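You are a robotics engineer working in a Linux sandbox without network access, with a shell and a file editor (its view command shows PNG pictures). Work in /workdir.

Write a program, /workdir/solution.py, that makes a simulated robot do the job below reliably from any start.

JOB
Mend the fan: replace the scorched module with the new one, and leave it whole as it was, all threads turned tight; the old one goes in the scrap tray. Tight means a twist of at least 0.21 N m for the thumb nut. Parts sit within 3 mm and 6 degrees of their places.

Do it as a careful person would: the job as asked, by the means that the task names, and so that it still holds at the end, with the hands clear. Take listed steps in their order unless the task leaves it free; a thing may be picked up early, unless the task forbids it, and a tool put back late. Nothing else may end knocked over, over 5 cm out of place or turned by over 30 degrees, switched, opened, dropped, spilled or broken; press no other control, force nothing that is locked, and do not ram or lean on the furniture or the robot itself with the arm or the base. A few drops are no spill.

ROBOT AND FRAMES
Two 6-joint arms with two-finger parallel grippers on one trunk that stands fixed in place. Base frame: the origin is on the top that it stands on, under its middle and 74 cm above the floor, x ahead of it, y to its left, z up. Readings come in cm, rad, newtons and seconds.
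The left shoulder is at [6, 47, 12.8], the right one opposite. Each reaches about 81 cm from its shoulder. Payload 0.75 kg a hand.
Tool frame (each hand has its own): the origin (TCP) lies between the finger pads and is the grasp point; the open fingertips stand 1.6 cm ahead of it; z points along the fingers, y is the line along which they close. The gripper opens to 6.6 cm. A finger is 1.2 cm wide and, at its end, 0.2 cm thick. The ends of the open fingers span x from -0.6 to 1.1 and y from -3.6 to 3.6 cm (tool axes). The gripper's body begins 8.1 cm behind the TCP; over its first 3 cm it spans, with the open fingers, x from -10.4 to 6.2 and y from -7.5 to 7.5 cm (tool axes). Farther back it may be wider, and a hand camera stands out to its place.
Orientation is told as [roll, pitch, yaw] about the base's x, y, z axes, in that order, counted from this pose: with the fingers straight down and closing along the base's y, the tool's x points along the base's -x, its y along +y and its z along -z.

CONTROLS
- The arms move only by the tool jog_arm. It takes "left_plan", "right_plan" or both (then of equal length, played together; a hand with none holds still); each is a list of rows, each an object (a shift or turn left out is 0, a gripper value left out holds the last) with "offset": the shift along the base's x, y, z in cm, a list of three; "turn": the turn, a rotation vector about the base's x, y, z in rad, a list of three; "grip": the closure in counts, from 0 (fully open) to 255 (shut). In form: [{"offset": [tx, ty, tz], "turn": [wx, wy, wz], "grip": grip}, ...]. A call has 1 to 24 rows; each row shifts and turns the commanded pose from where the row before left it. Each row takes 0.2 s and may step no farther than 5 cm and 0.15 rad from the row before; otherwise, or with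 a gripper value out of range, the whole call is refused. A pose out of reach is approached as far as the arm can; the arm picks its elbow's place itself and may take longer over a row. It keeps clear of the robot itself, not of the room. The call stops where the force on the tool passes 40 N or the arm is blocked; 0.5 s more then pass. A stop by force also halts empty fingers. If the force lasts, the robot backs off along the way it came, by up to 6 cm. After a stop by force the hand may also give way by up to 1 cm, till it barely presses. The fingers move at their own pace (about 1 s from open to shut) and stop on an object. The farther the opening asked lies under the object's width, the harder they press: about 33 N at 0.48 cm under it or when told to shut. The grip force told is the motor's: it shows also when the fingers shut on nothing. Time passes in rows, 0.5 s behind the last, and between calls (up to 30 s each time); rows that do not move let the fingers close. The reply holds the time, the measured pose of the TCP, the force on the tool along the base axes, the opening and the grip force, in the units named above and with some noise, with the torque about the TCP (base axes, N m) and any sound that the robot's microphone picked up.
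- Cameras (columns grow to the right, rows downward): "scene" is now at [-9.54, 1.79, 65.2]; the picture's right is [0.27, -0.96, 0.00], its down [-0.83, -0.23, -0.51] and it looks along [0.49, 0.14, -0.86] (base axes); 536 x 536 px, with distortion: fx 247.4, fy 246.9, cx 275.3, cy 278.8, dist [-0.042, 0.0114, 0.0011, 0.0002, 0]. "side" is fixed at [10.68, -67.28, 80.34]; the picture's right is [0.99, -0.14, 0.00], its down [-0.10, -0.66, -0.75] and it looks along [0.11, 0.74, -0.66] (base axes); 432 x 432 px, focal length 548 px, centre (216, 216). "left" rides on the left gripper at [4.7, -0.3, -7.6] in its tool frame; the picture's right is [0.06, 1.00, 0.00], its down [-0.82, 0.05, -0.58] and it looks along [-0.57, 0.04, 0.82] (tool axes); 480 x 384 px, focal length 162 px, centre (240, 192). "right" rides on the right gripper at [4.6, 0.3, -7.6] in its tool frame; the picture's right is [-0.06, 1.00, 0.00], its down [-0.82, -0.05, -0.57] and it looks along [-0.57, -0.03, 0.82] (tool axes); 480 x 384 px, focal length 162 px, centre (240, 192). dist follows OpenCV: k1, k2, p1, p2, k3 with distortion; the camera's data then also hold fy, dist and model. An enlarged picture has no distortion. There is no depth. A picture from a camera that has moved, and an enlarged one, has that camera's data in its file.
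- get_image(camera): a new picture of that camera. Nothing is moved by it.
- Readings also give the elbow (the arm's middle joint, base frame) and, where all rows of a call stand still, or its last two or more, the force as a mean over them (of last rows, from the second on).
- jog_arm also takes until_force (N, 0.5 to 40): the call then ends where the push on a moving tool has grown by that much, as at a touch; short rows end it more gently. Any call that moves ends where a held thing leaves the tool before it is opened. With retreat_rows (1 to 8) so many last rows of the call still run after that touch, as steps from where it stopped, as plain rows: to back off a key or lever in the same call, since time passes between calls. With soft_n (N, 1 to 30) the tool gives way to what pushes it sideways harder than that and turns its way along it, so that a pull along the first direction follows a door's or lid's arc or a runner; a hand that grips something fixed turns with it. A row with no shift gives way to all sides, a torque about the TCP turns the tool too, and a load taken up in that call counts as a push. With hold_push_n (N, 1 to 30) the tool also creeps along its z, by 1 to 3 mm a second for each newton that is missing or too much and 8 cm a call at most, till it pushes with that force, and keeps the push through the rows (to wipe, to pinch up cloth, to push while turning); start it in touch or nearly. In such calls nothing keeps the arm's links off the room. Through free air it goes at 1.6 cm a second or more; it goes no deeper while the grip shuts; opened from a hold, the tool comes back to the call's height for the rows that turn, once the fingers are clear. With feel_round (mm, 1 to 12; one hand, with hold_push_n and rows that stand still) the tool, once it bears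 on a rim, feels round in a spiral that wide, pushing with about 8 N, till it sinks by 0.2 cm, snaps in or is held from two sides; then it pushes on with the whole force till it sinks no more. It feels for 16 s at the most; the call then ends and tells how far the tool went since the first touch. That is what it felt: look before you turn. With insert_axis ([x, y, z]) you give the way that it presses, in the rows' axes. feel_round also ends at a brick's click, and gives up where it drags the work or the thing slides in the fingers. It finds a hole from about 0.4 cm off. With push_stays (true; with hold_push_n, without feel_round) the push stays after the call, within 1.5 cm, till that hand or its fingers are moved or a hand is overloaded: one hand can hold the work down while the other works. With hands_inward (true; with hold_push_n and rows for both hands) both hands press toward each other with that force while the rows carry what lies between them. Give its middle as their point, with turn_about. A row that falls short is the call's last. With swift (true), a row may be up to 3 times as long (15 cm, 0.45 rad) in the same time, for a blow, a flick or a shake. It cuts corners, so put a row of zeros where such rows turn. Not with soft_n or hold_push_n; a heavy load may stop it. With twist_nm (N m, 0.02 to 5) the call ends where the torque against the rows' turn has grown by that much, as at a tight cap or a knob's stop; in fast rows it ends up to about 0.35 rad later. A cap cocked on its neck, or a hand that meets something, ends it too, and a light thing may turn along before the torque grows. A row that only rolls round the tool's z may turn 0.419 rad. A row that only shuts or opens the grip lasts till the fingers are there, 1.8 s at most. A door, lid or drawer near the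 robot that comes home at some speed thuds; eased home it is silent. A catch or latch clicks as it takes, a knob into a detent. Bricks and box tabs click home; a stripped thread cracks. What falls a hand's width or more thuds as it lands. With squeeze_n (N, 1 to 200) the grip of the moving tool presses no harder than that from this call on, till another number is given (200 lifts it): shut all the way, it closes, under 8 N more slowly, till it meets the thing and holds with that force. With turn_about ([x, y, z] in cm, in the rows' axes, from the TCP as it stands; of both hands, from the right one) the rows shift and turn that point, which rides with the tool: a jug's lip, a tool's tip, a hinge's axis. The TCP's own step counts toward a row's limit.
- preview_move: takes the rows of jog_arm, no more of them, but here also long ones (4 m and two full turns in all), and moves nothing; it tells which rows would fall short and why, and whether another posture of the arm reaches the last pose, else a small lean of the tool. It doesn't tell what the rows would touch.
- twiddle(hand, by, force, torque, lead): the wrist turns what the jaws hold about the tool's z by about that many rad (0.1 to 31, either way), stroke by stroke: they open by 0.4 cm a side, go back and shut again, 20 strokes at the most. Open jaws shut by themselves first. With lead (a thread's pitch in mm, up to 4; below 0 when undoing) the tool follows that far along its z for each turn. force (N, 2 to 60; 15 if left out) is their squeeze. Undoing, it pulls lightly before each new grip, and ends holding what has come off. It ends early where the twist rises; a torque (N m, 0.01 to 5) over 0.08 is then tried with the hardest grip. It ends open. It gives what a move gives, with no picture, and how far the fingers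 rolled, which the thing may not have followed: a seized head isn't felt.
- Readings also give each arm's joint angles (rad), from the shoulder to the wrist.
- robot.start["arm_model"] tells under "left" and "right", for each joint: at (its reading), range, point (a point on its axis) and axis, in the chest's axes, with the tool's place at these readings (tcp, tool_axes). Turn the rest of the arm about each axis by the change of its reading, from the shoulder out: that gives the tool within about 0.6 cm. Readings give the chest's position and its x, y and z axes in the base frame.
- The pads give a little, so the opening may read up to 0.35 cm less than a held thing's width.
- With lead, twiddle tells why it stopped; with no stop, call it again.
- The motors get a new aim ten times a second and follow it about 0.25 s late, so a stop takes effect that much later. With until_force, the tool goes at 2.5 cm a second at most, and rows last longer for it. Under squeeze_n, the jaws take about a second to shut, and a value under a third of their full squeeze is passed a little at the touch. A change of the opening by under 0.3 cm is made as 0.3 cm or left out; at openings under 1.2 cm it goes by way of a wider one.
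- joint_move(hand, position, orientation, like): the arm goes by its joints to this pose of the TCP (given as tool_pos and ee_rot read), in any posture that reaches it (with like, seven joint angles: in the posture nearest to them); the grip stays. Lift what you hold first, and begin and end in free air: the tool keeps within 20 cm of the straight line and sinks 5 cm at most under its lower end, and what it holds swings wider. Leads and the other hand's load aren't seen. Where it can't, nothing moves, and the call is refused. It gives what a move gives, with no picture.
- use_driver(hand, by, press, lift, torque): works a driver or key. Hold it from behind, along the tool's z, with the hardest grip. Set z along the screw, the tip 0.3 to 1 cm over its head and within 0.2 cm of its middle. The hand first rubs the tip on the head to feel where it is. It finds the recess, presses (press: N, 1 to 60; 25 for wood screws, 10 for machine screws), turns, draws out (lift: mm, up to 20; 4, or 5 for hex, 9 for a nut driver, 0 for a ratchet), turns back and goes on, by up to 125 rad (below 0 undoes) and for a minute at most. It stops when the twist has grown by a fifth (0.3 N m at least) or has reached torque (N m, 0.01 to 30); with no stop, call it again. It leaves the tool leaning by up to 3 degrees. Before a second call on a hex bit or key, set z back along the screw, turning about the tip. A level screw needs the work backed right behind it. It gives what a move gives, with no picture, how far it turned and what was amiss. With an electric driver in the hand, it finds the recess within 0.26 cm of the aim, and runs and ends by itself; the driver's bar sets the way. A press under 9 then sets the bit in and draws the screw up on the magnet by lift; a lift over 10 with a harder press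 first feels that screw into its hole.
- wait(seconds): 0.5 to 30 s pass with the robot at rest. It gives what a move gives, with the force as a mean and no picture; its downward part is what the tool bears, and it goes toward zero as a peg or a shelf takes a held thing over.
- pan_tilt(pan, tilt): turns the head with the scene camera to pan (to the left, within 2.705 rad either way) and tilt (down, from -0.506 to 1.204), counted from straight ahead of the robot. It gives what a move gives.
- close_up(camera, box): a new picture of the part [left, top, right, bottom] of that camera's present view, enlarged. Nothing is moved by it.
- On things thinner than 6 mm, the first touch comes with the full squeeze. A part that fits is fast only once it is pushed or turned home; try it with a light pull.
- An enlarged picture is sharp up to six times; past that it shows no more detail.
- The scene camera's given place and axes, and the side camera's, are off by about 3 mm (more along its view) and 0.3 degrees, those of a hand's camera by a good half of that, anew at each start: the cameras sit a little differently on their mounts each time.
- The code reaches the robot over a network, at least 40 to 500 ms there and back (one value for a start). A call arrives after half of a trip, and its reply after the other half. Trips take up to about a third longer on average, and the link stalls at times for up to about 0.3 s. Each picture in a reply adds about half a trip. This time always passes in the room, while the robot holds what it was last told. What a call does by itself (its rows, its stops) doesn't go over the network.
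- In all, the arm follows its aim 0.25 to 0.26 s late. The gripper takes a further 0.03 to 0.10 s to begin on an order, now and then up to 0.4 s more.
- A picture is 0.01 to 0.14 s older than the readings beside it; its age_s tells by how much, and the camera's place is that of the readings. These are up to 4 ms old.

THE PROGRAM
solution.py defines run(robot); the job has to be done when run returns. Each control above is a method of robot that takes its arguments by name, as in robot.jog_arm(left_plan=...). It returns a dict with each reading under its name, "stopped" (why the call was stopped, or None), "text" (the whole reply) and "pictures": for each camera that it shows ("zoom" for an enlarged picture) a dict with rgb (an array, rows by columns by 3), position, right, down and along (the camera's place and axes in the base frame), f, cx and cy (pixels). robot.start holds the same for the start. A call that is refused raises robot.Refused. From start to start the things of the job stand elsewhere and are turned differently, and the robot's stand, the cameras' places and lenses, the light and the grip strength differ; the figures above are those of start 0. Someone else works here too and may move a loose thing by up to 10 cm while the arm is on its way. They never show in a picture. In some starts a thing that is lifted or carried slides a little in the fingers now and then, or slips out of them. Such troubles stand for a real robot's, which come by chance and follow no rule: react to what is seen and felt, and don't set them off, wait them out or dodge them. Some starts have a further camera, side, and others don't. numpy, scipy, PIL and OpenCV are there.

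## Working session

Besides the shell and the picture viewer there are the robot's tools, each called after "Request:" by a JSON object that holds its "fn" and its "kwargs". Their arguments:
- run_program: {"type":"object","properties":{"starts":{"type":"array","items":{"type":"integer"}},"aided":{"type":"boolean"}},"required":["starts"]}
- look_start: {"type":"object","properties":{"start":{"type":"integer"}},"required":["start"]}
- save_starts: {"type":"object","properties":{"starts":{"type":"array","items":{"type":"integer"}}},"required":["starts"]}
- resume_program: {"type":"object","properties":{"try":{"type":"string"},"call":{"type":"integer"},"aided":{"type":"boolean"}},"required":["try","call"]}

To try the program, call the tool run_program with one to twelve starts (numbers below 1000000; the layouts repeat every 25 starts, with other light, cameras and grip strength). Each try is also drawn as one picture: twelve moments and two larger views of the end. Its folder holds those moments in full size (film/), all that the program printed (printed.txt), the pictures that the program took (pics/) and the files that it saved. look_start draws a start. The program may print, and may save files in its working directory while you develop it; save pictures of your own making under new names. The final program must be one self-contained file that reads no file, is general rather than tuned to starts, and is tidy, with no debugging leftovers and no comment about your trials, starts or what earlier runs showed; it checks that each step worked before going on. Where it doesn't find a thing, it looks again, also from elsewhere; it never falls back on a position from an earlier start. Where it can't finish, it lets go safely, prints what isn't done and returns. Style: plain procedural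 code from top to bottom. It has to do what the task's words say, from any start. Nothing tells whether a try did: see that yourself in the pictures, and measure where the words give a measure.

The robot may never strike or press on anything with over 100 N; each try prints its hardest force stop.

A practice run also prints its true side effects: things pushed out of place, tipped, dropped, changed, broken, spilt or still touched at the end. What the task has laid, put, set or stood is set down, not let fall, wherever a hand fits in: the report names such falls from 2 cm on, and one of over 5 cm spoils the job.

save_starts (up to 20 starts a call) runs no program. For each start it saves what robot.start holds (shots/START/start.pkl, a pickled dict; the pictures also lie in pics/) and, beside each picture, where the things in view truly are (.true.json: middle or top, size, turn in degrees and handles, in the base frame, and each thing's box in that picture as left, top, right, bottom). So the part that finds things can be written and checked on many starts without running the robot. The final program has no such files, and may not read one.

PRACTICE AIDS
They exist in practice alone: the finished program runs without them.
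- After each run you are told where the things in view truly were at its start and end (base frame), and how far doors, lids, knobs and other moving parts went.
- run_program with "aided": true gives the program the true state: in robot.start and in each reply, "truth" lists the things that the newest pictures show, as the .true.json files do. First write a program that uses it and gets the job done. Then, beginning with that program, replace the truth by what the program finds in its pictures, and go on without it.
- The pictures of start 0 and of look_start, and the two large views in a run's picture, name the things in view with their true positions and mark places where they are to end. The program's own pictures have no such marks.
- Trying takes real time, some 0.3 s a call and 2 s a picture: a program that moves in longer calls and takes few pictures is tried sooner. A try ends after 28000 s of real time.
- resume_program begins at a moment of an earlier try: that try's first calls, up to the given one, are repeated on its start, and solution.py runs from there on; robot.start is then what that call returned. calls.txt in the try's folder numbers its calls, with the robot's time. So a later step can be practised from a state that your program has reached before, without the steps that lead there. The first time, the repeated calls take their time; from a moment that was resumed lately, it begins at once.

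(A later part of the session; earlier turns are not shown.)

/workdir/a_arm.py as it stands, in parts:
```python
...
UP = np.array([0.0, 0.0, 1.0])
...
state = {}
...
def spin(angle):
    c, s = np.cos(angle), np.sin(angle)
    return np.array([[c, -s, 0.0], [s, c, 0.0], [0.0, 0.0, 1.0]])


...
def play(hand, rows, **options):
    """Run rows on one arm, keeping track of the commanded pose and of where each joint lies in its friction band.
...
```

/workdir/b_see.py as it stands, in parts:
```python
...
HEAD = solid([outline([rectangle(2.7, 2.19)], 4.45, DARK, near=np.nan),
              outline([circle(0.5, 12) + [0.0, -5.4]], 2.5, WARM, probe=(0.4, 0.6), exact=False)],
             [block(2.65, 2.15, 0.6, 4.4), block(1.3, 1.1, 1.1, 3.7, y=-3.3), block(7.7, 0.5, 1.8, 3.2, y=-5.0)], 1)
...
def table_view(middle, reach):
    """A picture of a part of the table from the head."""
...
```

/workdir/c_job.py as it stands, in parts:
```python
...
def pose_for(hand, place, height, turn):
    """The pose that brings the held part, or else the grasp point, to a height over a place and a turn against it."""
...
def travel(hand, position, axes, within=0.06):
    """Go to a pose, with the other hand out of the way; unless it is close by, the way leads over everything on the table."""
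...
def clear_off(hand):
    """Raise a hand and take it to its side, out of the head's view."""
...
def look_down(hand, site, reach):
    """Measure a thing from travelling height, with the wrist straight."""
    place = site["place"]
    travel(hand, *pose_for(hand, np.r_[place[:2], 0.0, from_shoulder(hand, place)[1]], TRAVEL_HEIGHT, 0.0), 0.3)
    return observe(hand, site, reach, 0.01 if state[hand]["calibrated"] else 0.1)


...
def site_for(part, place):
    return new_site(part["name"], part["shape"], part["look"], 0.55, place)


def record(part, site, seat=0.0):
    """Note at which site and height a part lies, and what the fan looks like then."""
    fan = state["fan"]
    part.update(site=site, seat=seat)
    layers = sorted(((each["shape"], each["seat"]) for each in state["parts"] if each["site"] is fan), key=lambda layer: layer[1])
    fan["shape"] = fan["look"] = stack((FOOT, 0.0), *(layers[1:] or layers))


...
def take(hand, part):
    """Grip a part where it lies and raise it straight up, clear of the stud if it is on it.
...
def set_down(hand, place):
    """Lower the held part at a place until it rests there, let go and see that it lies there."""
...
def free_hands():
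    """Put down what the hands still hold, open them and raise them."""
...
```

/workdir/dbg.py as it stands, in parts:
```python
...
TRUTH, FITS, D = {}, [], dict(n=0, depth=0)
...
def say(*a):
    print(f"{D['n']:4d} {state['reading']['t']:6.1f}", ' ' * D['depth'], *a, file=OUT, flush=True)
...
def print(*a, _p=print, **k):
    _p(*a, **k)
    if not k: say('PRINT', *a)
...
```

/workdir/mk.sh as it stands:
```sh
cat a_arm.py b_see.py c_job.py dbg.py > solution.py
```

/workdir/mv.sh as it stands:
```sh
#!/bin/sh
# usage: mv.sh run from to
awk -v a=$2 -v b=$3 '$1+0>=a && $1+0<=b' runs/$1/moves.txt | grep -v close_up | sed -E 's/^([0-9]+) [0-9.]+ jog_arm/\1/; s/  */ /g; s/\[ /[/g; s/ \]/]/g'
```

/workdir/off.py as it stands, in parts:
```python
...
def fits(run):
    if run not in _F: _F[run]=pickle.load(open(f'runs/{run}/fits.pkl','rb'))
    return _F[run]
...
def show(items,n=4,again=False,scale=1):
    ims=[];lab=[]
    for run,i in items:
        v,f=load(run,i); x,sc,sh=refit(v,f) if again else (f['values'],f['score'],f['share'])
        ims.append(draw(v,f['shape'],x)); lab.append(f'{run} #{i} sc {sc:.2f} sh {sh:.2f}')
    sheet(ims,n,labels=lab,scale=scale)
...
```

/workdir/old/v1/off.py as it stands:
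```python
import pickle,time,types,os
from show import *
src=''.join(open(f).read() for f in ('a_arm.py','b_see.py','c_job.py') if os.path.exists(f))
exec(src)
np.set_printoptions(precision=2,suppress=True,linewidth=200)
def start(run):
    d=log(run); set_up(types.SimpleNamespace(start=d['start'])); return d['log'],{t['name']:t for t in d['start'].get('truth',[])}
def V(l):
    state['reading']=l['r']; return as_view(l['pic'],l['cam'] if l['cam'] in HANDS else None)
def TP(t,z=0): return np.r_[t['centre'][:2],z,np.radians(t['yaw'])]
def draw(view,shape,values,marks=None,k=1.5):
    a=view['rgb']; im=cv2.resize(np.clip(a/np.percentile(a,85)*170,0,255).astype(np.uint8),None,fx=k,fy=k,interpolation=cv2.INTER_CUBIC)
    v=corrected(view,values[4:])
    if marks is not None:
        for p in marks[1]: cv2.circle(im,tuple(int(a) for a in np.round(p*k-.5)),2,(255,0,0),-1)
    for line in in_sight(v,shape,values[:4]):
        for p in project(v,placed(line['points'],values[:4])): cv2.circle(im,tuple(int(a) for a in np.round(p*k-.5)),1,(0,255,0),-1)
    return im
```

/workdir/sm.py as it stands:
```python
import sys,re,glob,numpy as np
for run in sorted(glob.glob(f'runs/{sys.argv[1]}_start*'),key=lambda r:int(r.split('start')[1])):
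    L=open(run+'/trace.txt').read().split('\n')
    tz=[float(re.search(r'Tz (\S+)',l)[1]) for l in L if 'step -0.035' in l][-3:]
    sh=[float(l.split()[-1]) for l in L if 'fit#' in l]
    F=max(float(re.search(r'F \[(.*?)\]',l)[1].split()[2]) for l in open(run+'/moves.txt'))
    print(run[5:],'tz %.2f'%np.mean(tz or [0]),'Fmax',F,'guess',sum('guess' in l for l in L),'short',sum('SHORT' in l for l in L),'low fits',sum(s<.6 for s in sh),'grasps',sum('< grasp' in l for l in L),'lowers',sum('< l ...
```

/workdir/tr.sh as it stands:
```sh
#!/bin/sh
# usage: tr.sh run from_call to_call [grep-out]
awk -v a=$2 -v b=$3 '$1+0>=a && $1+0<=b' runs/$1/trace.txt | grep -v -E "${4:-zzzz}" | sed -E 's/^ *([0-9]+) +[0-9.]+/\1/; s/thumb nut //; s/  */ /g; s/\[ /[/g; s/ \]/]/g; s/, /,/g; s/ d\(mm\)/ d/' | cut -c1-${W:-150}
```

```bash
cd /workdir && python sm.py 027; for s in 1002 1008 1010; do echo == $s; for n in $(grep -E "PRINT" runs/027_start$s/trace.txt | awk '{print $1}' | head -2); do W=230 ./tr.sh 027_start$s $((n-9)) $((n+1)) 'lift|STOP' | tail -5; ./mv.sh 027_start$s $((n-1)) $n; done; done
```

```text
027_start4 tz 0.40 Fmax 20.1 guess 3 short 0 low fits 1 grasps 27 lowers 32 []
027_start1002 tz 0.39 Fmax 18.6 guess 5 short 0 low fits 1 grasps 23 lowers 17 ['285', '477']
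027_start1005 tz 0.41 Fmax 18.0 guess 3 short 0 low fits 0 grasps 24 lowers 17 []
027_start1006 tz 0.40 Fmax 18.8 guess 3 short 0 low fits 0 grasps 22 lowers 18 []
027_start1008 tz 0.00 Fmax 17.4 guess 37 short 0 low fits 18 grasps 11 lowers 9 ['280', '532', '620', '666', '715', '761', '804', '804']
027_start1009 tz 0.42 Fmax 19.1 guess 3 short 0 low fits 0 grasps 24 lowers 24 []
027_start1010 tz 0.39 Fmax 20.4 guess 4 short 0 low fits 7 grasps 24 lowers 23 ['497', '821', '831', '840']
027_start1012 tz 0.36 Fmax 20.0 guess 3 short 0 low fits 2 grasps 22 lowers 17 []
027_start1014 tz 0.39 Fmax 24.2 guess 3 short 0 low fits 0 grasps 22 lowers 17 []
027_start1015 tz 0.42 Fmax 19.1 guess 3 short 0 low fits 0 grasps 22 lowers 17 []
== 1002
280 < lower left 1.99 side [0.25 0.81] tcp [28.84 57.86 5.2] F [-3.3 -1.7 -0.1] Tz 0.1
285 fit#22 2 at [28.78 57.97 0.04] d [-0.75 4.52 -4.7] dyaw 0.4 tilt [0. 0.] sc 1.00 sh 1.00
285 < lies_at False
285 PRINT Trouble: the fan head does not lie where it was put
285 > recover
284 1 d [0.1 0.02 0.28] p [28.87 57.76 8.27] q6 1.548 F [0. 0. -5.5] Tz -0.06 w 6.6
472 < grasp fan head w 5.36 tcp [28.81 58.06 4.29] F [5.1 2.8 0.] Tz -0.07 foot=[22.0,17.9,6.1]/157.0 nut=[-1.0,21.0,0.8]/-107.0
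476 < take foot=[22.0,17.9,6.1]/157.0 head=[29.7,56.1,3.6]/28.0 nut=[-1.0,21.0,0.8]/-107.0 new=[22.0,17.9,6.5]/-113.0 sco=[28.3,35.2,0.7]/162.0
476 > put_on_stud
477 PRINT Trouble: stopped in row 5 (left hand): the held thing left the tool; the commanded pose is now the measured one
477 > recover
476 1 d [0.01 -0.04 0.16] p [28.77 57.95 5.65] q6 1.562 F [1.6 1.5 -8.5] Tz 0.06 w 5.36
477 7 d [-0.84 -0.44 13.13] p [28.52 57.78 14.03] q6 1.564 F [-0.8 -0.6 0.7] Tz -0.02 w 0.0
== 1008
278 < take foot=[22.3,15.5,6.1]/-133.0 head=[21.0,16.7,15.2]/-133.0 nut=[-1.5,20.2,0.8]/-16.0 new=[5.6,10.9,1.7]/-144.0 sco=[22.4,15.5,6.5]/-133.0
278 > set_down
280 PRINT Trouble: stopped in row 8 (left hand): the held thing left the tool; the commanded pose is now the measured one
280 > recover
279 1 d [-0.06 0.11 1.45] p [22.45 16.2 18.37] q6 0.298 F [1.1 -0.5 -8.6] Tz 0.01 w 5.34
280 21 d [7.5 28.99 -0.67] p [24.98 25.52 18.88] q6 0.805 F [0.5 -0.3 1.] Tz 0.03 w 0.0
524 fit#56 2 at [33.11 29.58 -0.69] d [1.13 1.63 -7.02] dyaw 0.2 tilt [0.05 -0.01] sc 0.66 sh 0.61
526 fit#57 2 at [33.75 29.44 -0.4] d [6.42 -1.38 2.9] dyaw 0.3 tilt [0.09 0.06] sc 0.55 sh 0.85
532 PRINT Trouble: the fingers have missed the fan head
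532 > recover
531 1 d [0.37 -0.03 -0.37] p [33.7 29.43 3.62] q6 -2.527 F [-5.2 3.1 1.2] Tz 0.02 w 6.6
532 1 d [0 0 0] p [33.72 29.54 3.56] q6 -2.531 F [-3.2 2.4 0.5] Tz -0.02 w 0.24
== 1010
493 < grasp w 2.94 tcp [29.37 36.63 2.1] F [5.9 -2.9 -0.2] Tz -0.05 foot=[23.8,13.7,6.1]/-144.0 nut=[29.4,36.7,0.8]/40.0
496 < take foot=[23.8,13.7,6.1]/-144.0 head=[22.9,15.1,9.0]/-145.0 nut=[29.4,36.7,2.3]/41.0 new=[23.9,13.7,6.5]/-144.0 sco=[10.8,23.1,0.7]/-19.0
496 > put_on_stud
497 PRINT Trouble: stopped in row 6 (left hand): the held thing left the tool; the commanded pose is now the measured one
497 > recover
496 1 d [-0.01 0.06 0.51] p [29.39 36.71 3.56] q6 0.047 F [0.9 -0.1 -7.5] Tz 0.04 w 2.94
497 8 d [-0.94 0.5 15.07] p [29.04 36.93 12.96] q6 0.054 F [-2.7 0.4 0.] Tz 0.02 w 0.0
820 fit#74 4 at [23.61 14.82 0.09] d [0.49 1.19 0.36] dyaw -2.0 tilt [0.2 -0.54] sc 0.99 sh 0.65
821 fit#75 1 at [23.6 14.98 11.37] d [-0.11 1.59 0.29] dyaw -0.2 tilt [0. 0.] sc 1.00 sh 0.47
821 < lies_at False
821 PRINT Trouble: the does not sit down on the head
821 > recover
```

```bash
cd /workdir && python - <<'E'
from off import *
def byn(run,lo,hi): return [(run,i) for i,f in enumerate(fits(run)) if lo<=f['n']<=hi]
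def pn(run): return [int(l.split()[0]) for l in open(f'runs/{run}/trace.txt') if 'PRINT' in l]
a=pn('027_start1002'); b=pn('027_start1008'); c=pn('027_start1010')
items=byn('027_start1002',a[0]-25,a[0])[-2:]+byn('027_start1008',b[0],b[1])[:1]+byn('027_start1008',b[0],b[1])[-2:]+byn('027_start1010',c[1]-1,c[1])[-1:]+byn('027_start1010',c[2]-1,c[2])[-1:]+byn('027_start1010',c[3]+1,9999)[-1:]
print(items)
show(items,4,scale=.85)
E
```

```text
[('027_start1002', 21), ('027_start1002', 22), ('027_start1008', 22), ('027_start1008', 56), ('027_start1008', 57), ('027_start1010', 75), ('027_start1010', 77), ('027_start1010', 81)]
```

View /workdir/v/m.png

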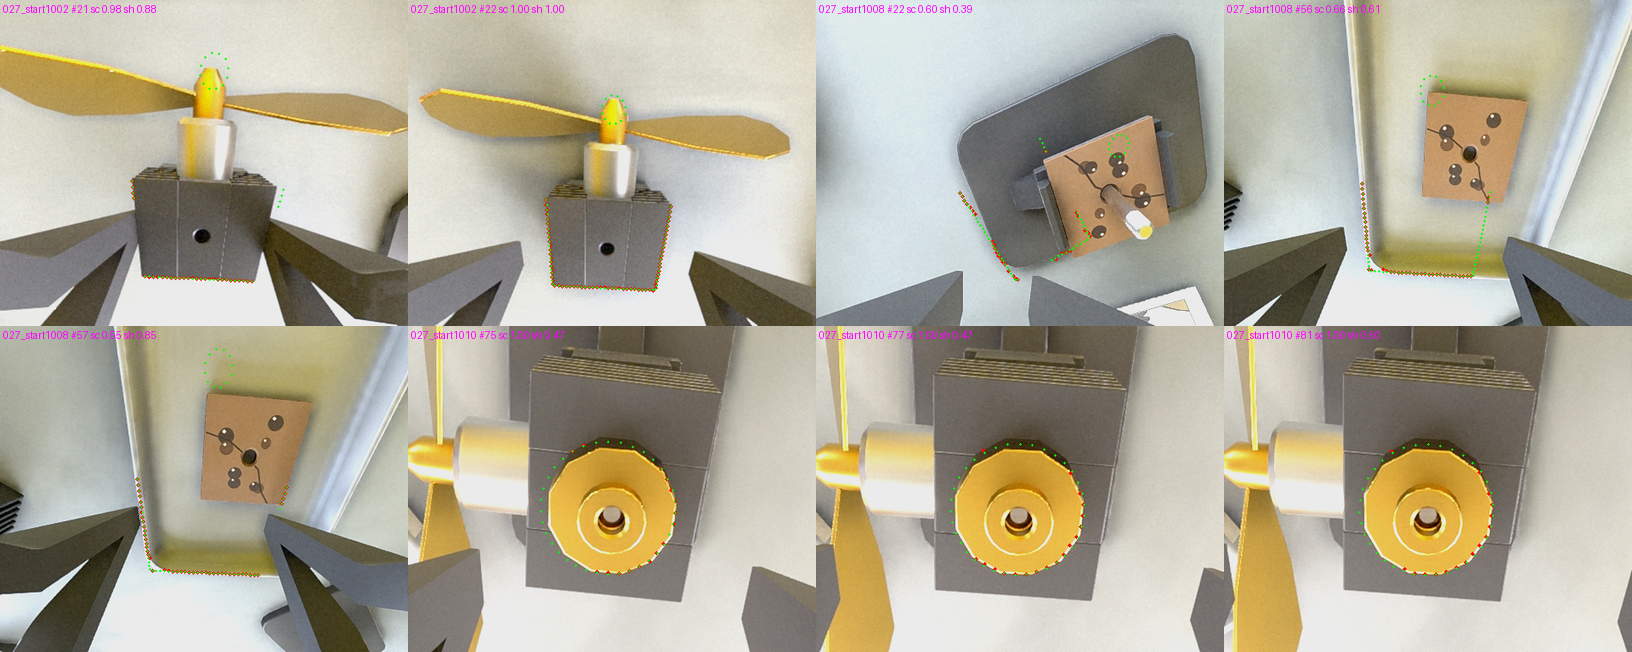

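```bash
cd /workdir && cat > exp_drop.py <<'E'

_bring = bring
RNG = np.random.default_rng(1)
NAMES = {'thumb nut': 'thumb nut', 'fan head': 'stove fan head', 'scorched module': 'scorched module'}
def bring(part, goal):
    if part['name'] not in NAMES: raise KeyboardInterrupt
    _bring(part, None)
    hand, home = state['worker'], part['site']['place'].copy()
    rng = np.random.default_rng(int(abs(state['fan']['place'][0]) * 1000))
    for k in range(9):
        take(hand, part)
        h = rng.uniform(10, 18.5) if k % 2 == 0 else 18.5
        p, r = pose_for(hand, home, 0, 0); a = rng.uniform(0, 7); d = np.array([np.cos(a), np.sin(a), 0])
        travel(hand, np.r_[p[:2], h] - (d * 5 if k % 2 else 2 * UP), r, 0.5)
        state[hand]['held'] = None
        g = int(255 * (1 - (part['width'] + 0.4) / 6.6))
        way = (d * 2 if k % 2 else 1.5 * UP).tolist()
        try: play(hand, [{'offset': way, 'grip': g}] + [{'offset': way}] * 3)
        except Mishap: pass
        clear_off(hand); table_view(home, 20)
        t = TRUTH[NAMES[part['name']]]
        say('DROP', part['name'], 'moving' if k % 2 else 'rising', round(h, 1), t['centre'], 'tilt', t['tilt'], 'yaw', t['yaw'], 'away %.1f' % np.hypot(*(np.array(t['centre'][:2]) - home[:2])), t['foot_top_z'])
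        place = np.r_[t['centre'][:2], 0.0, np.radians(t['yaw'])]
        if part['shape'] is HEAD: place[:2] += 1.75 * spin(place[3])[:2, 1]
        site = site_for(part, place)
        look_down(hand, site, 5.0)
        if 15 < t['tilt'] < 165 or (t['tilt'] > 15 and part['shape'] is HEAD):
            record(part, site); return
        record(part, site)
    take(hand, part); set_down(hand, home)
_run2 = _run
def _run(robot):
    try: _run2(robot)
    except KeyboardInterrupt: pass
def persist(remedy, step, *a):
    try: step(*a)
    except Mishap as e:
        print('Trouble', e); free_hands()
        for p in state['parts']:
            if p['site'] is None: record(p, site_for(p, np.array([60., 60, 0, 0])))
    return True
E
cat a_arm.py b_see.py c_job.py dbg.py exp_drop.py > solution.py
```

```text
(no output)
```

Request:
{"fn": "run_program", "kwargs": {"starts": [1012,1014,1015,1006], "aided": true}}

```text
start 1012: the program ran to its end; ended at 1785 s after 1374 calls; force stops 0; side effects: sf old was dropped, not set down; sf head was dropped, not set down; sf nut was dropped, not set down; picture: runs/028_start1012/film.png
truly, at the start (base frame, cm): stove fan foot middle [27.7, 14.7, 6.1], turned -88.0 degrees; new module middle [10.2, 6.2, 1.7], turned -131.0 degrees; stove fan head middle [26.0, 14.7, 9.0], turned -88.0 degrees; thumb nut middle [27.7, 14.7, 12.0], turned -88.0 degrees; scorched module middle [27.7, 14.7, 6.5], turned -88.0 degrees; scrap top [12.1, 28.2, 0.4], turned -165.0 degrees; left curio cabinet left door middle [50.7, -62.7, 26.0], turned to 0.0 degrees (shut 0.0, open 100.0); green swivel arm middle [49.1, 42.1, 1.2], turned -45.0 degrees; scrap tray middle [12.1, 28.2, 1.1], turned -165.0 degrees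; blue swivel arm middle [55.5, 48.4, 1.2], turned -45.0 degrees; tower knob middle [48.7, 61.0, 1.2], turned -135.0 degrees; stove fan leaflet middle [39.4, -1.4, 13.3], turned -134.0 degrees
truly, at the end (base frame, cm): 
truly, parts that move: left curio cabinet left door turns from 0 (shut) to 100 (open) degrees: 0 at the start, 0 to 0 on the way, 0 at the end
Trouble the left hand does not get to [-7.8  5.1 18.5]

start 1014: the program ran to its end; ended at 1241 s after 958 calls; force stops 0; side effects: dt biscuit5 was pushed out of place; dt knob was pushed out of place; sf old was dropped, not set down; sf nut was dropped, not set down; sf head was dropped, not set down; picture: runs/028_start1014/film.png
truly, at the start (base frame, cm): stove fan foot middle [19.8, 16.3, 6.1], turned -107.0 degrees; new module middle [7.2, 6.9, 1.7], turned -125.0 degrees; stove fan head middle [18.1, 16.8, 9.0], turned -107.0 degrees; thumb nut middle [19.8, 16.3, 12.0], turned -107.0 degrees; scrap top [25.1, 35.0, 0.4], turned -158.0 degrees; scrap tray middle [25.1, 35.0, 1.1], turned -158.0 degrees; green swivel arm middle [49.1, 42.1, 1.2], turned -45.0 degrees; left curio cabinet left door middle [50.7, -62.7, 26.0], turned to 0.0 degrees (shut 0.0, open 100.0); blue swivel arm middle [55.5, 48.4, 1.2], turned -45.0 degrees; tower knob middle [48.7, 61.0, 1.2], turned -135.0 degrees; dog biscuit middle [53.7, 65.1, 0.8], turned -135.0 degrees; stove fan leaflet middle [29.6, -5.9, 13.3], turned -146.0 degrees
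truly, at the end (base frame, cm): stove fan foot middle [19.8, 16.2, 6.1], turned -106.0 degrees; new module middle [7.2, 6.9, 1.7], turned -125.0 degrees; stove fan head middle [43.0, 56.0, 2.2], turned -147.0 degrees; thumb nut middle [-0.2, 24.9, 0.8], turned -171.0 degrees; scorched module middle [-1.5, 15.8, 0.3], turned 73.0 degrees; scrap top [25.1, 35.0, 0.4], turned -158.0 degrees; module rest middle [7.2, 6.9, 0.7], turned -125.0 degrees; left curio cabinet left door middle [50.7, -62.7, 26.0], turned to 0.0 degrees (shut 0.0, open 100.0); scrap tray middle [25.1, 35.0, 1.1], turned -158.0 degrees; stove fan leaflet middle [29.6, -5.9, 13.3], turned -146.0 degrees
truly, parts that move: left curio cabinet left door turns from 0 (shut) to 100 (open) degrees: 0 at the start, 0 to 0 on the way, 0 at the end
Trouble something is in the way of the left hand

start 1015: the program ran to its end; ended at 822 s after 628 calls; force stops 0; side effects: sf old was dropped, not set down; picture: runs/028_start1015/film.png
truly, at the start (base frame, cm): stove fan foot middle [23.4, 9.4, 6.1], turned 174.0 degrees; new module middle [8.9, 4.3, 1.7], turned -168.0 degrees; stove fan head middle [23.6, 11.2, 9.0], turned 174.0 degrees; thumb nut middle [23.4, 9.4, 12.0], turned 174.0 degrees; scrap top [23.1, 33.1, 0.4], turned -132.0 degrees; scrap tray middle [23.1, 33.1, 1.1], turned -132.0 degrees; left curio cabinet left door middle [50.7, -62.7, 26.0], turned to 0.0 degrees (shut 0.0, open 100.0); green swivel arm middle [49.1, 42.1, 1.2], turned -45.0 degrees; blue swivel arm middle [55.5, 48.4, 1.2], turned -45.0 degrees; tower knob middle [48.7, 61.0, 1.2], turned -135.0 degrees; stove fan leaflet middle [33.2, -9.4, 13.3], turned -139.0 degrees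; dog biscuit middle [53.7, 65.1, 0.8], turned -135.0 degrees
truly, at the end (base frame, cm): stove fan foot middle [23.7, 10.2, 6.1], turned 177.0 degrees; new module middle [8.9, 4.3, 1.7], turned -168.0 degrees; stove fan head middle [0.9, 22.4, 2.2], turned -100.0 degrees; thumb nut middle [2.6, 22.1, 5.2], turned -159.0 degrees; scorched module middle [34.1, 26.6, 0.3], turned -156.0 degrees; scrap top [23.1, 33.1, 0.4], turned -132.0 degrees; scrap tray middle [23.1, 33.1, 1.1], turned -132.0 degrees; green swivel arm middle [49.1, 42.1, 1.2], turned -45.0 degrees; left curio cabinet left door middle [50.7, -62.7, 26.0], turned to 0.0 degrees (shut 0.0, open 100.0); blue swivel arm middle [55.5, 48.4, 1.2], turned -45.0 degrees; tower knob middle [48.7, 61.0, 1.2], turned -135.0 degrees; stove fan leaflet middle [33.2, -9.4, 13.3], turned -139.0 degrees; module rest middle [8.9, 4.3, 0.7], turned -168.0 degrees; dog biscuit middle [53.7, 65.1, 0.8], turned -135.0 degrees
truly, parts that move: left curio cabinet left door turns from 0 (shut) to 100 (open) degrees: 0 at the start, 0 to 0 on the way, 0 at the end
Trouble stopped in row 1 (left hand): the held thing left the tool; the commanded pose is now the measured one
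Trouble the fan head does not lie where it was put
Trouble stopped in row 8 (left hand): the held thing left the tool; the commanded pose is now the measured one

start 1006: the program ran to its end; ended at 1062 s after 824 calls; force stops 0; side effects: sf old was dropped, not set down; sf nut was dropped, not set down; picture: runs/028_start1006/film.png
truly, at the start (base frame, cm): stove fan foot middle [28.4, 11.3, 6.1], turned -118.0 degrees; new module middle [14.3, 11.0, 1.7], turned -147.0 degrees; stove fan head middle [26.9, 12.1, 9.0], turned -118.0 degrees; thumb nut middle [28.4, 11.3, 12.0], turned -118.0 degrees; scorched module middle [28.4, 11.3, 6.5], turned -118.0 degrees; scrap top [29.9, 35.4, 0.4], turned -106.0 degrees; scrap tray middle [29.9, 35.4, 1.1], turned -106.0 degrees; left curio cabinet left door middle [50.7, -62.7, 26.0], turned to 0.0 degrees (shut 0.0, open 100.0); green swivel arm middle [49.1, 42.1, 1.2], turned -45.0 degrees; blue swivel arm middle [55.5, 48.4, 1.2], turned -45.0 degrees; module rest middle [14.3, 11.0, 0.7], turned -147.0 degrees; stove fan leaflet middle [42.8, -0.8, 13.3], turned -136.0 degrees; tower knob middle [48.7, 61.0, 1.2], turned -135.0 degrees
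truly, at the end (base frame, cm): stove fan foot middle [28.1, 11.7, 6.1], turned -115.0 degrees; new module middle [14.3, 11.0, 1.7], turned -147.0 degrees; stove fan head middle [21.5, 51.2, 4.5], turned 87.0 degrees; thumb nut middle [5.8, 20.4, 0.8], turned 120.0 degrees; scorched module middle [16.7, 20.9, 2.2], turned -128.0 degrees; scrap top [29.9, 35.4, 0.4], turned -106.0 degrees; module rest middle [14.3, 11.0, 0.7], turned -147.0 degrees; scrap tray middle [29.9, 35.4, 1.1], turned -106.0 degrees; left curio cabinet left door middle [50.7, -62.7, 26.0], turned to 0.0 degrees (shut 0.0, open 100.0); stove fan leaflet middle [42.8, -0.8, 13.3], turned -136.0 degrees; green swivel arm middle [49.1, 42.1, 1.2], turned -45.0 degrees
truly, parts that move: left curio cabinet left door turns from 0 (shut) to 100 (open) degrees: 0 at the start, 0 to 0 on the way, 0 at the end
Trouble the hand does not come into line with the thumb nut
```

```bash
cd /workdir && for r in runs/028_*; do echo $r; grep DROP $r/trace.txt | sed -E 's/^ *([0-9]+) +[0-9.]+ +DROP/\1/; s/thumb |fan |scorched //; s/\[[-0-9.]+, [-0-9.]+, ([0-9.]+)\]/z\1/; s/ yaw [-0-9.]+//; s/\[.*//; s/ away /d/; s/ tilt / t/; s/rising/r/; s/moving/m/' | tr '\n' '|'; echo; done
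```

```text
runs/028_start1006
234 nut r 15.5 z0.8 t180d3.5 |301 nut m 18.5 z0.8 t0d8.5 |327 nut r 12.9 z0.8 t180d3.4 |360 nut m 18.5 z0.8 t180d5.7 |385 nut r 16.3 z0.8 t180d1.3 |432 nut m 18.5 z0.8 t180d11.3 |471 nut r 14.1 z0.8 t180d0.5 |620 head r 15.8 z4.5 t90d8.0 |708 module r 12.1 z0.3 t0d0.7 |743 module m 18.5 z0.3 t0d5.9 |781 module r 12.1 z9.0 t0d0.4 |821 module m 18.5 z2.2 t90d4.6 |
runs/028_start1012
244 nut r 10.3 z0.8 t180d4.2 |277 nut m 18.5 z0.8 t180d5.5 |311 nut r 14.6 z11.5 t180d0.0 |347 nut m 18.5 z0.8 t0d6.6 |381 nut r 15.5 z0.8 t0d0.3 |417 nut m 18.5 z0.8 t180d9.2 |453 nut r 15.7 z0.8 t0d5.2 |482 nut m 18.5 z0.8 t0d5.2 |514 nut r 15.4 z12.0 t0d0.2 |648 head r 13.9 z9.0 t0d26.8 |721 head m 18.5 z9.0 t0d26.8 |855 module r 14.2 z6.5 t0d24.3 |907 module m 18.5 z6.5 t0d24.3 |965 module r 12.9 z6.5 t0d24.3 |1023 module m 18.5 z6.5 t0d24.3 |1081 module r 11.8 z6.5 t0d24.3 |1138 module m 18.5 z6.5 t0d24.3 |1193 module r 15.4 z6.5 t0d24.3 |1250 module m 18.5 z6.5 t0d24.3 |1313 module r 14.6 z6.5 t0d24.3 |
runs/028_start1014
243 nut r 13.5 z0.8 t0d7.4 |277 nut m 18.5 z0.8 t180d0.5 |311 nut r 17.0 z0.8 t180d2.1 |427 head r 13.3 z2.2 t0d2.3 |462 head m 18.5 z2.2 t0d8.6 |500 head r 18.5 z2.2 t0d2.0 |535 head m 18.5 z2.2 t179d14.3 |635 module r 10.1 z0.3 t0d0.9 |666 module m 18.5 z0.3 t0d5.2 |702 module r 18.1 z0.3 t0d1.0 |739 module m 18.5 z0.3 t0d5.7 |773 module r 10.7 z0.3 t0d1.4 |806 module m 18.5 z0.3 t0d5.3 |840 module r 11.0 z0.3 t0d1.5 |871 module m 18.5 z0.3 t0d5.0 |907 module r 13.4 z0.3 t0d1.3 |
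runs/028_start1015
367 module r 15.3 z11.9 t0d0.3 |404 module m 18.5 z0.3 t180d1.8 |445 module r 16.0 z0.3 t0d0.7 |489 module m 18.5 z0.3 t0d4.6 |530 module r 13.0 z0.3 t0d0.1 |568 module m 18.5 z0.3 t0d4.4 |601 module r 17.1 z0.3 t0d0.5 |
```

```bash
cd /workdir && sh mk.sh && wc -l a_arm.py b_see.py c_job.py dbg.py && cat a_arm.py
```

```text
  217 a_arm.py
  340 b_see.py
  657 c_job.py
   92 dbg.py
 1306 total
import cv2
import numpy as np
from scipy.ndimage import distance_transform_edt, gaussian_filter1d, map_coordinates, maximum_filter
from scipy.optimize import least_squares
from scipy.spatial.transform import Rotation

HANDS = ("left", "right")
UP = np.array([0.0, 0.0, 1.0])
FINGERS_DOWN = np.diag([-1.0, 1.0, -1.0])
REAL_JOINTS = [0, 1, 3, 4, 5, 6]
FRICTION_BAND = np.array([2.6, 10.0, 7.0, 3.2, 4.0, 3.2]) * 1e-3
JOINT_STIFFNESS = 25000.0
FULL_OPENING = 6.6

state = {}


class Mishap(Exception):
    """A step has gone wrong."""


# ---------------------------------------------------------------- geometry

def spin(angle):
    c, s = np.cos(angle), np.sin(angle)
    return np.array([[c, -s, 0.0], [s, c, 0.0], [0.0, 0.0, 1.0]])


def matrix(rotvec):
    return cv2.Rodrigues(np.array(rotvec, float))[0]


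def rotvec(mat):
    return Rotation.from_matrix(mat).as_rotvec()


def wrap(angle, period=2 * np.pi):
    return (angle + period / 2) % period - period / 2


def orthonormal(mat):
    u, _, v = np.linalg.svd(np.array(mat, float))
    return u @ v


# ---------------------------------------------------------------- arms

def call(name, **arguments):
    try:
        reply = getattr(state["robot"], name)(**arguments)
    except state["robot"].Refused as reason:
        raise Mishap(f"{name} was refused: {reason}")
    if "left_tool_pos" in reply:
        state["reading"] = reply
    return reply


def read(hand, name):
    return np.array(state["reading"][f"{hand}_{name}"], float)


def tool_pose(hand):
    return read(hand, "tool_pos"), Rotation.from_euler("xyz", read(hand, "ee_rot")).as_matrix() @ FINGERS_DOWN


def forward(hand, q):
    """Tool position, tool axes and Jacobian at the joint angles q."""
    arm = state[hand]
    turn, shift, points, axes = np.eye(3), np.zeros(3), [], []
    for point, axis, angle in zip(arm["points"], arm["axes"], q - arm["at"]):
        points.append(turn @ point + shift)
        axes.append(turn @ axis)
        step = matrix(axis * angle)
        shift = shift + turn @ (point - step @ point)
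        turn = turn @ step
    tcp = turn @ arm["tcp"] + shift
    axes = np.array(axes)
    return tcp, turn @ arm["tool_axes"], np.vstack([np.cross(axes, tcp - np.array(points)).T, axes.T])


def inverse(hand, position, axes):
    """Joint angles for a tool pose, or None where the arm cannot take it."""
    q = read(hand, "joint angles")[REAL_JOINTS]
    for _ in range(40):
        p, r, jacobian = forward(hand, q)
        step = np.linalg.lstsq(jacobian, np.r_[position - p, rotvec(axes @ r.T)], rcond=None)[0]
        q = q + step * min(1.0, 0.3 / max(np.abs(step).max(), 1e-9))
        if np.abs(step).max() < 1e-6:
            q[5] = wrap(q[5])
            low, high = state[hand]["range"].T
            return q if (q > low - 0.01).all() and (q < high + 0.01).all() else None
    return None


def joints(hand):
    q = inverse(hand, *tool_pose(hand))
    return read(hand, "joint angles")[REAL_JOINTS] if q is None else q


def aimed_joints(hand):
    q = inverse(hand, *state[hand]["aim"])
    return joints(hand) if q is None else q


def wrist_axes(hand, q):
    """The axes of the three wrist joints as columns; their zero errors turn the tool away from its reading."""
    return forward(hand, q)[2][3:, 3:]


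def true_axes(hand, read_axes):
    return matrix(wrist_axes(hand, joints(hand)) @ state[hand]["wrist_error"]) @ read_axes


def set_up(robot):
    state.clear()
    state.update(robot=robot, reading=robot.start)
    chest = np.array(robot.start["chest position"], float)
    for hand in HANDS:
        model = robot.start["arm_model"][hand]
        axes = np.array(model["axis"], float)[REAL_JOINTS]
        position, tool_axes = tool_pose(hand)
        picture = robot.start["pictures"].get(hand) or call("get_image", camera=hand)["pictures"][hand]
        mount = (tool_axes.T @ (np.array(picture["position"]) - position),
                 orthonormal([picture["right"], picture["down"], picture["along"]]) @ tool_axes)
        state[hand] = {
            "at": np.array(model["at"])[REAL_JOINTS],
            "range": np.array(model["range"])[REAL_JOINTS],
            "points": np.array(model["point"])[REAL_JOINTS] + chest,
            "axes": axes / np.linalg.norm(axes, axis=1)[:, None],
            "tcp": np.array(model["tcp"]) + chest,
            "tool_axes": orthonormal(np.array(model["tool_axes"]).T),
            "aim": (position + UP, spin(read(hand, "ee_rot")[2]) @ FINGERS_DOWN),
            "lean": np.zeros(6),
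            "wrist_error": np.zeros(3),
            "told_mount": mount,
            "mount": mount,
            "lens": {"f": picture["f"], "centre": np.array([picture["cx"], picture["cy"]])},
            "held": None,
            "calibrated": False,
        }


def grips(hand, part):
    return abs(read(hand, "grip_width") - part["width"]) < 0.45


def play(hand, rows, **options):
    """Run rows on one arm, keeping track of the commanded pose and of where each joint lies in its friction band.

    Returns whether a twist that was asked for has ended the rows.
    """
    arm = state[hand]
    before, aimed = joints(hand), aimed_joints(hand)
    for first in range(0, len(rows), 24):
        batch = rows[first:first + 24]
        reply = call("jog_arm", **{f"{hand}_plan": batch}, **options)
        for row in batch:
            arm["aim"] = (arm["aim"][0] + row.get("offset", 0.0), matrix(row.get("turn", [0, 0, 0])) @ arm["aim"][1])
        if reply["stopped"] or f"{hand} hand out of reach" in reply["text"]:
            position, axes = tool_pose(hand)
            arm["aim"] = (position + 0.7 * UP, matrix(-0.011 * forward(hand, joints(hand))[2][3:, 1]) @ axes)
        if reply["stopped"]:
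            if "twist_nm" not in options:
                raise Mishap(reply["stopped"])
            return True
    went = joints(hand) - before
    slack = np.clip(arm["lean"] + (aimed_joints(hand) - aimed - went) / FRICTION_BAND, -1, 1)
    arm["lean"] = np.where(np.abs(went) > 0.003, np.sign(went), slack)
    if arm["held"] and not grips(hand, arm["held"]):
        raise Mishap(f"the {arm['held']['name']} has slipped")
    return False


def move(hand, position, axes, pace=2.0):
    """One straight move of the measured tool pose.

    Joints that change direction are led through their friction band. A stretched arm goes slowly, as its friction reads as force.
    """
    arm, aimed, goal = state[hand], aimed_joints(hand), inverse(hand, position, axes)
    if goal is None:
        raise Mishap(f"the {hand} arm cannot reach {np.round(position, 1)}")
    change = goal - joints(hand)
    lean = np.where(np.abs(change) > 0.001, np.sign(change), arm["lean"])
    first = aimed + FRICTION_BAND * (lean - arm["lean"])
    ends = [forward(hand, q)[0] for q in (first, first + change)]
    elbow_pace = 0.06 * max(min(goal[2], aimed[2]), 0.4) ** 2
    count = int(max(np.linalg.norm(ends[1] - ends[0]) / pace, np.abs(change[[0, 5]]).sum() / 0.11, abs(change[2]) / elbow_pace)) + 1
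    rows, (p, r, _) = [], forward(hand, aimed)
    for share in np.arange(1, count + 1) / count:
        next_p, next_r = ends[0] + share * (ends[1] - ends[0]), forward(hand, first + share * change)[1]
        rows.append({"offset": (next_p - p).tolist(), "turn": rotvec(next_r @ r.T).tolist()})
        p, r = next_p, next_r
    play(hand, rows)


def settle(hand, position, axes, within=0.06):
    """Move gently, then correct until the readings are at the pose."""
    for _ in range(6):
        p, r = tool_pose(hand)
        off = position - p
        if np.hypot(*off[:2]) < within and abs(off[2]) < 2 * within and np.linalg.norm(rotvec(axes @ r.T)) < 0.12 * within:
            return
        move(hand, position, axes, 0.6)
        if read(hand, "contact_force")[2] > 15.0:
            raise Mishap(f"something is in the way of the {hand} hand")
    if np.linalg.norm(position - read(hand, "tool_pos")) > within + 1.0:
        raise Mishap(f"the {hand} hand does not get to {np.round(position, 1)}")


def press(hand, force):
    """Bear down harder by so many newtons, commanding the joints just as that load bends them, so that no side force arises."""
    aimed = aimed_joints(hand)
    position, axes, jacobian = forward(hand, aimed)
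    next_position, next_axes, _ = forward(hand, aimed - force * jacobian[2] / JOINT_STIFFNESS)
    lean = state[hand]["lean"]
    play(hand, [{"offset": (next_position - position).tolist(), "turn": rotvec(next_axes @ axes.T).tolist()}])
    state[hand]["lean"] = lean
```

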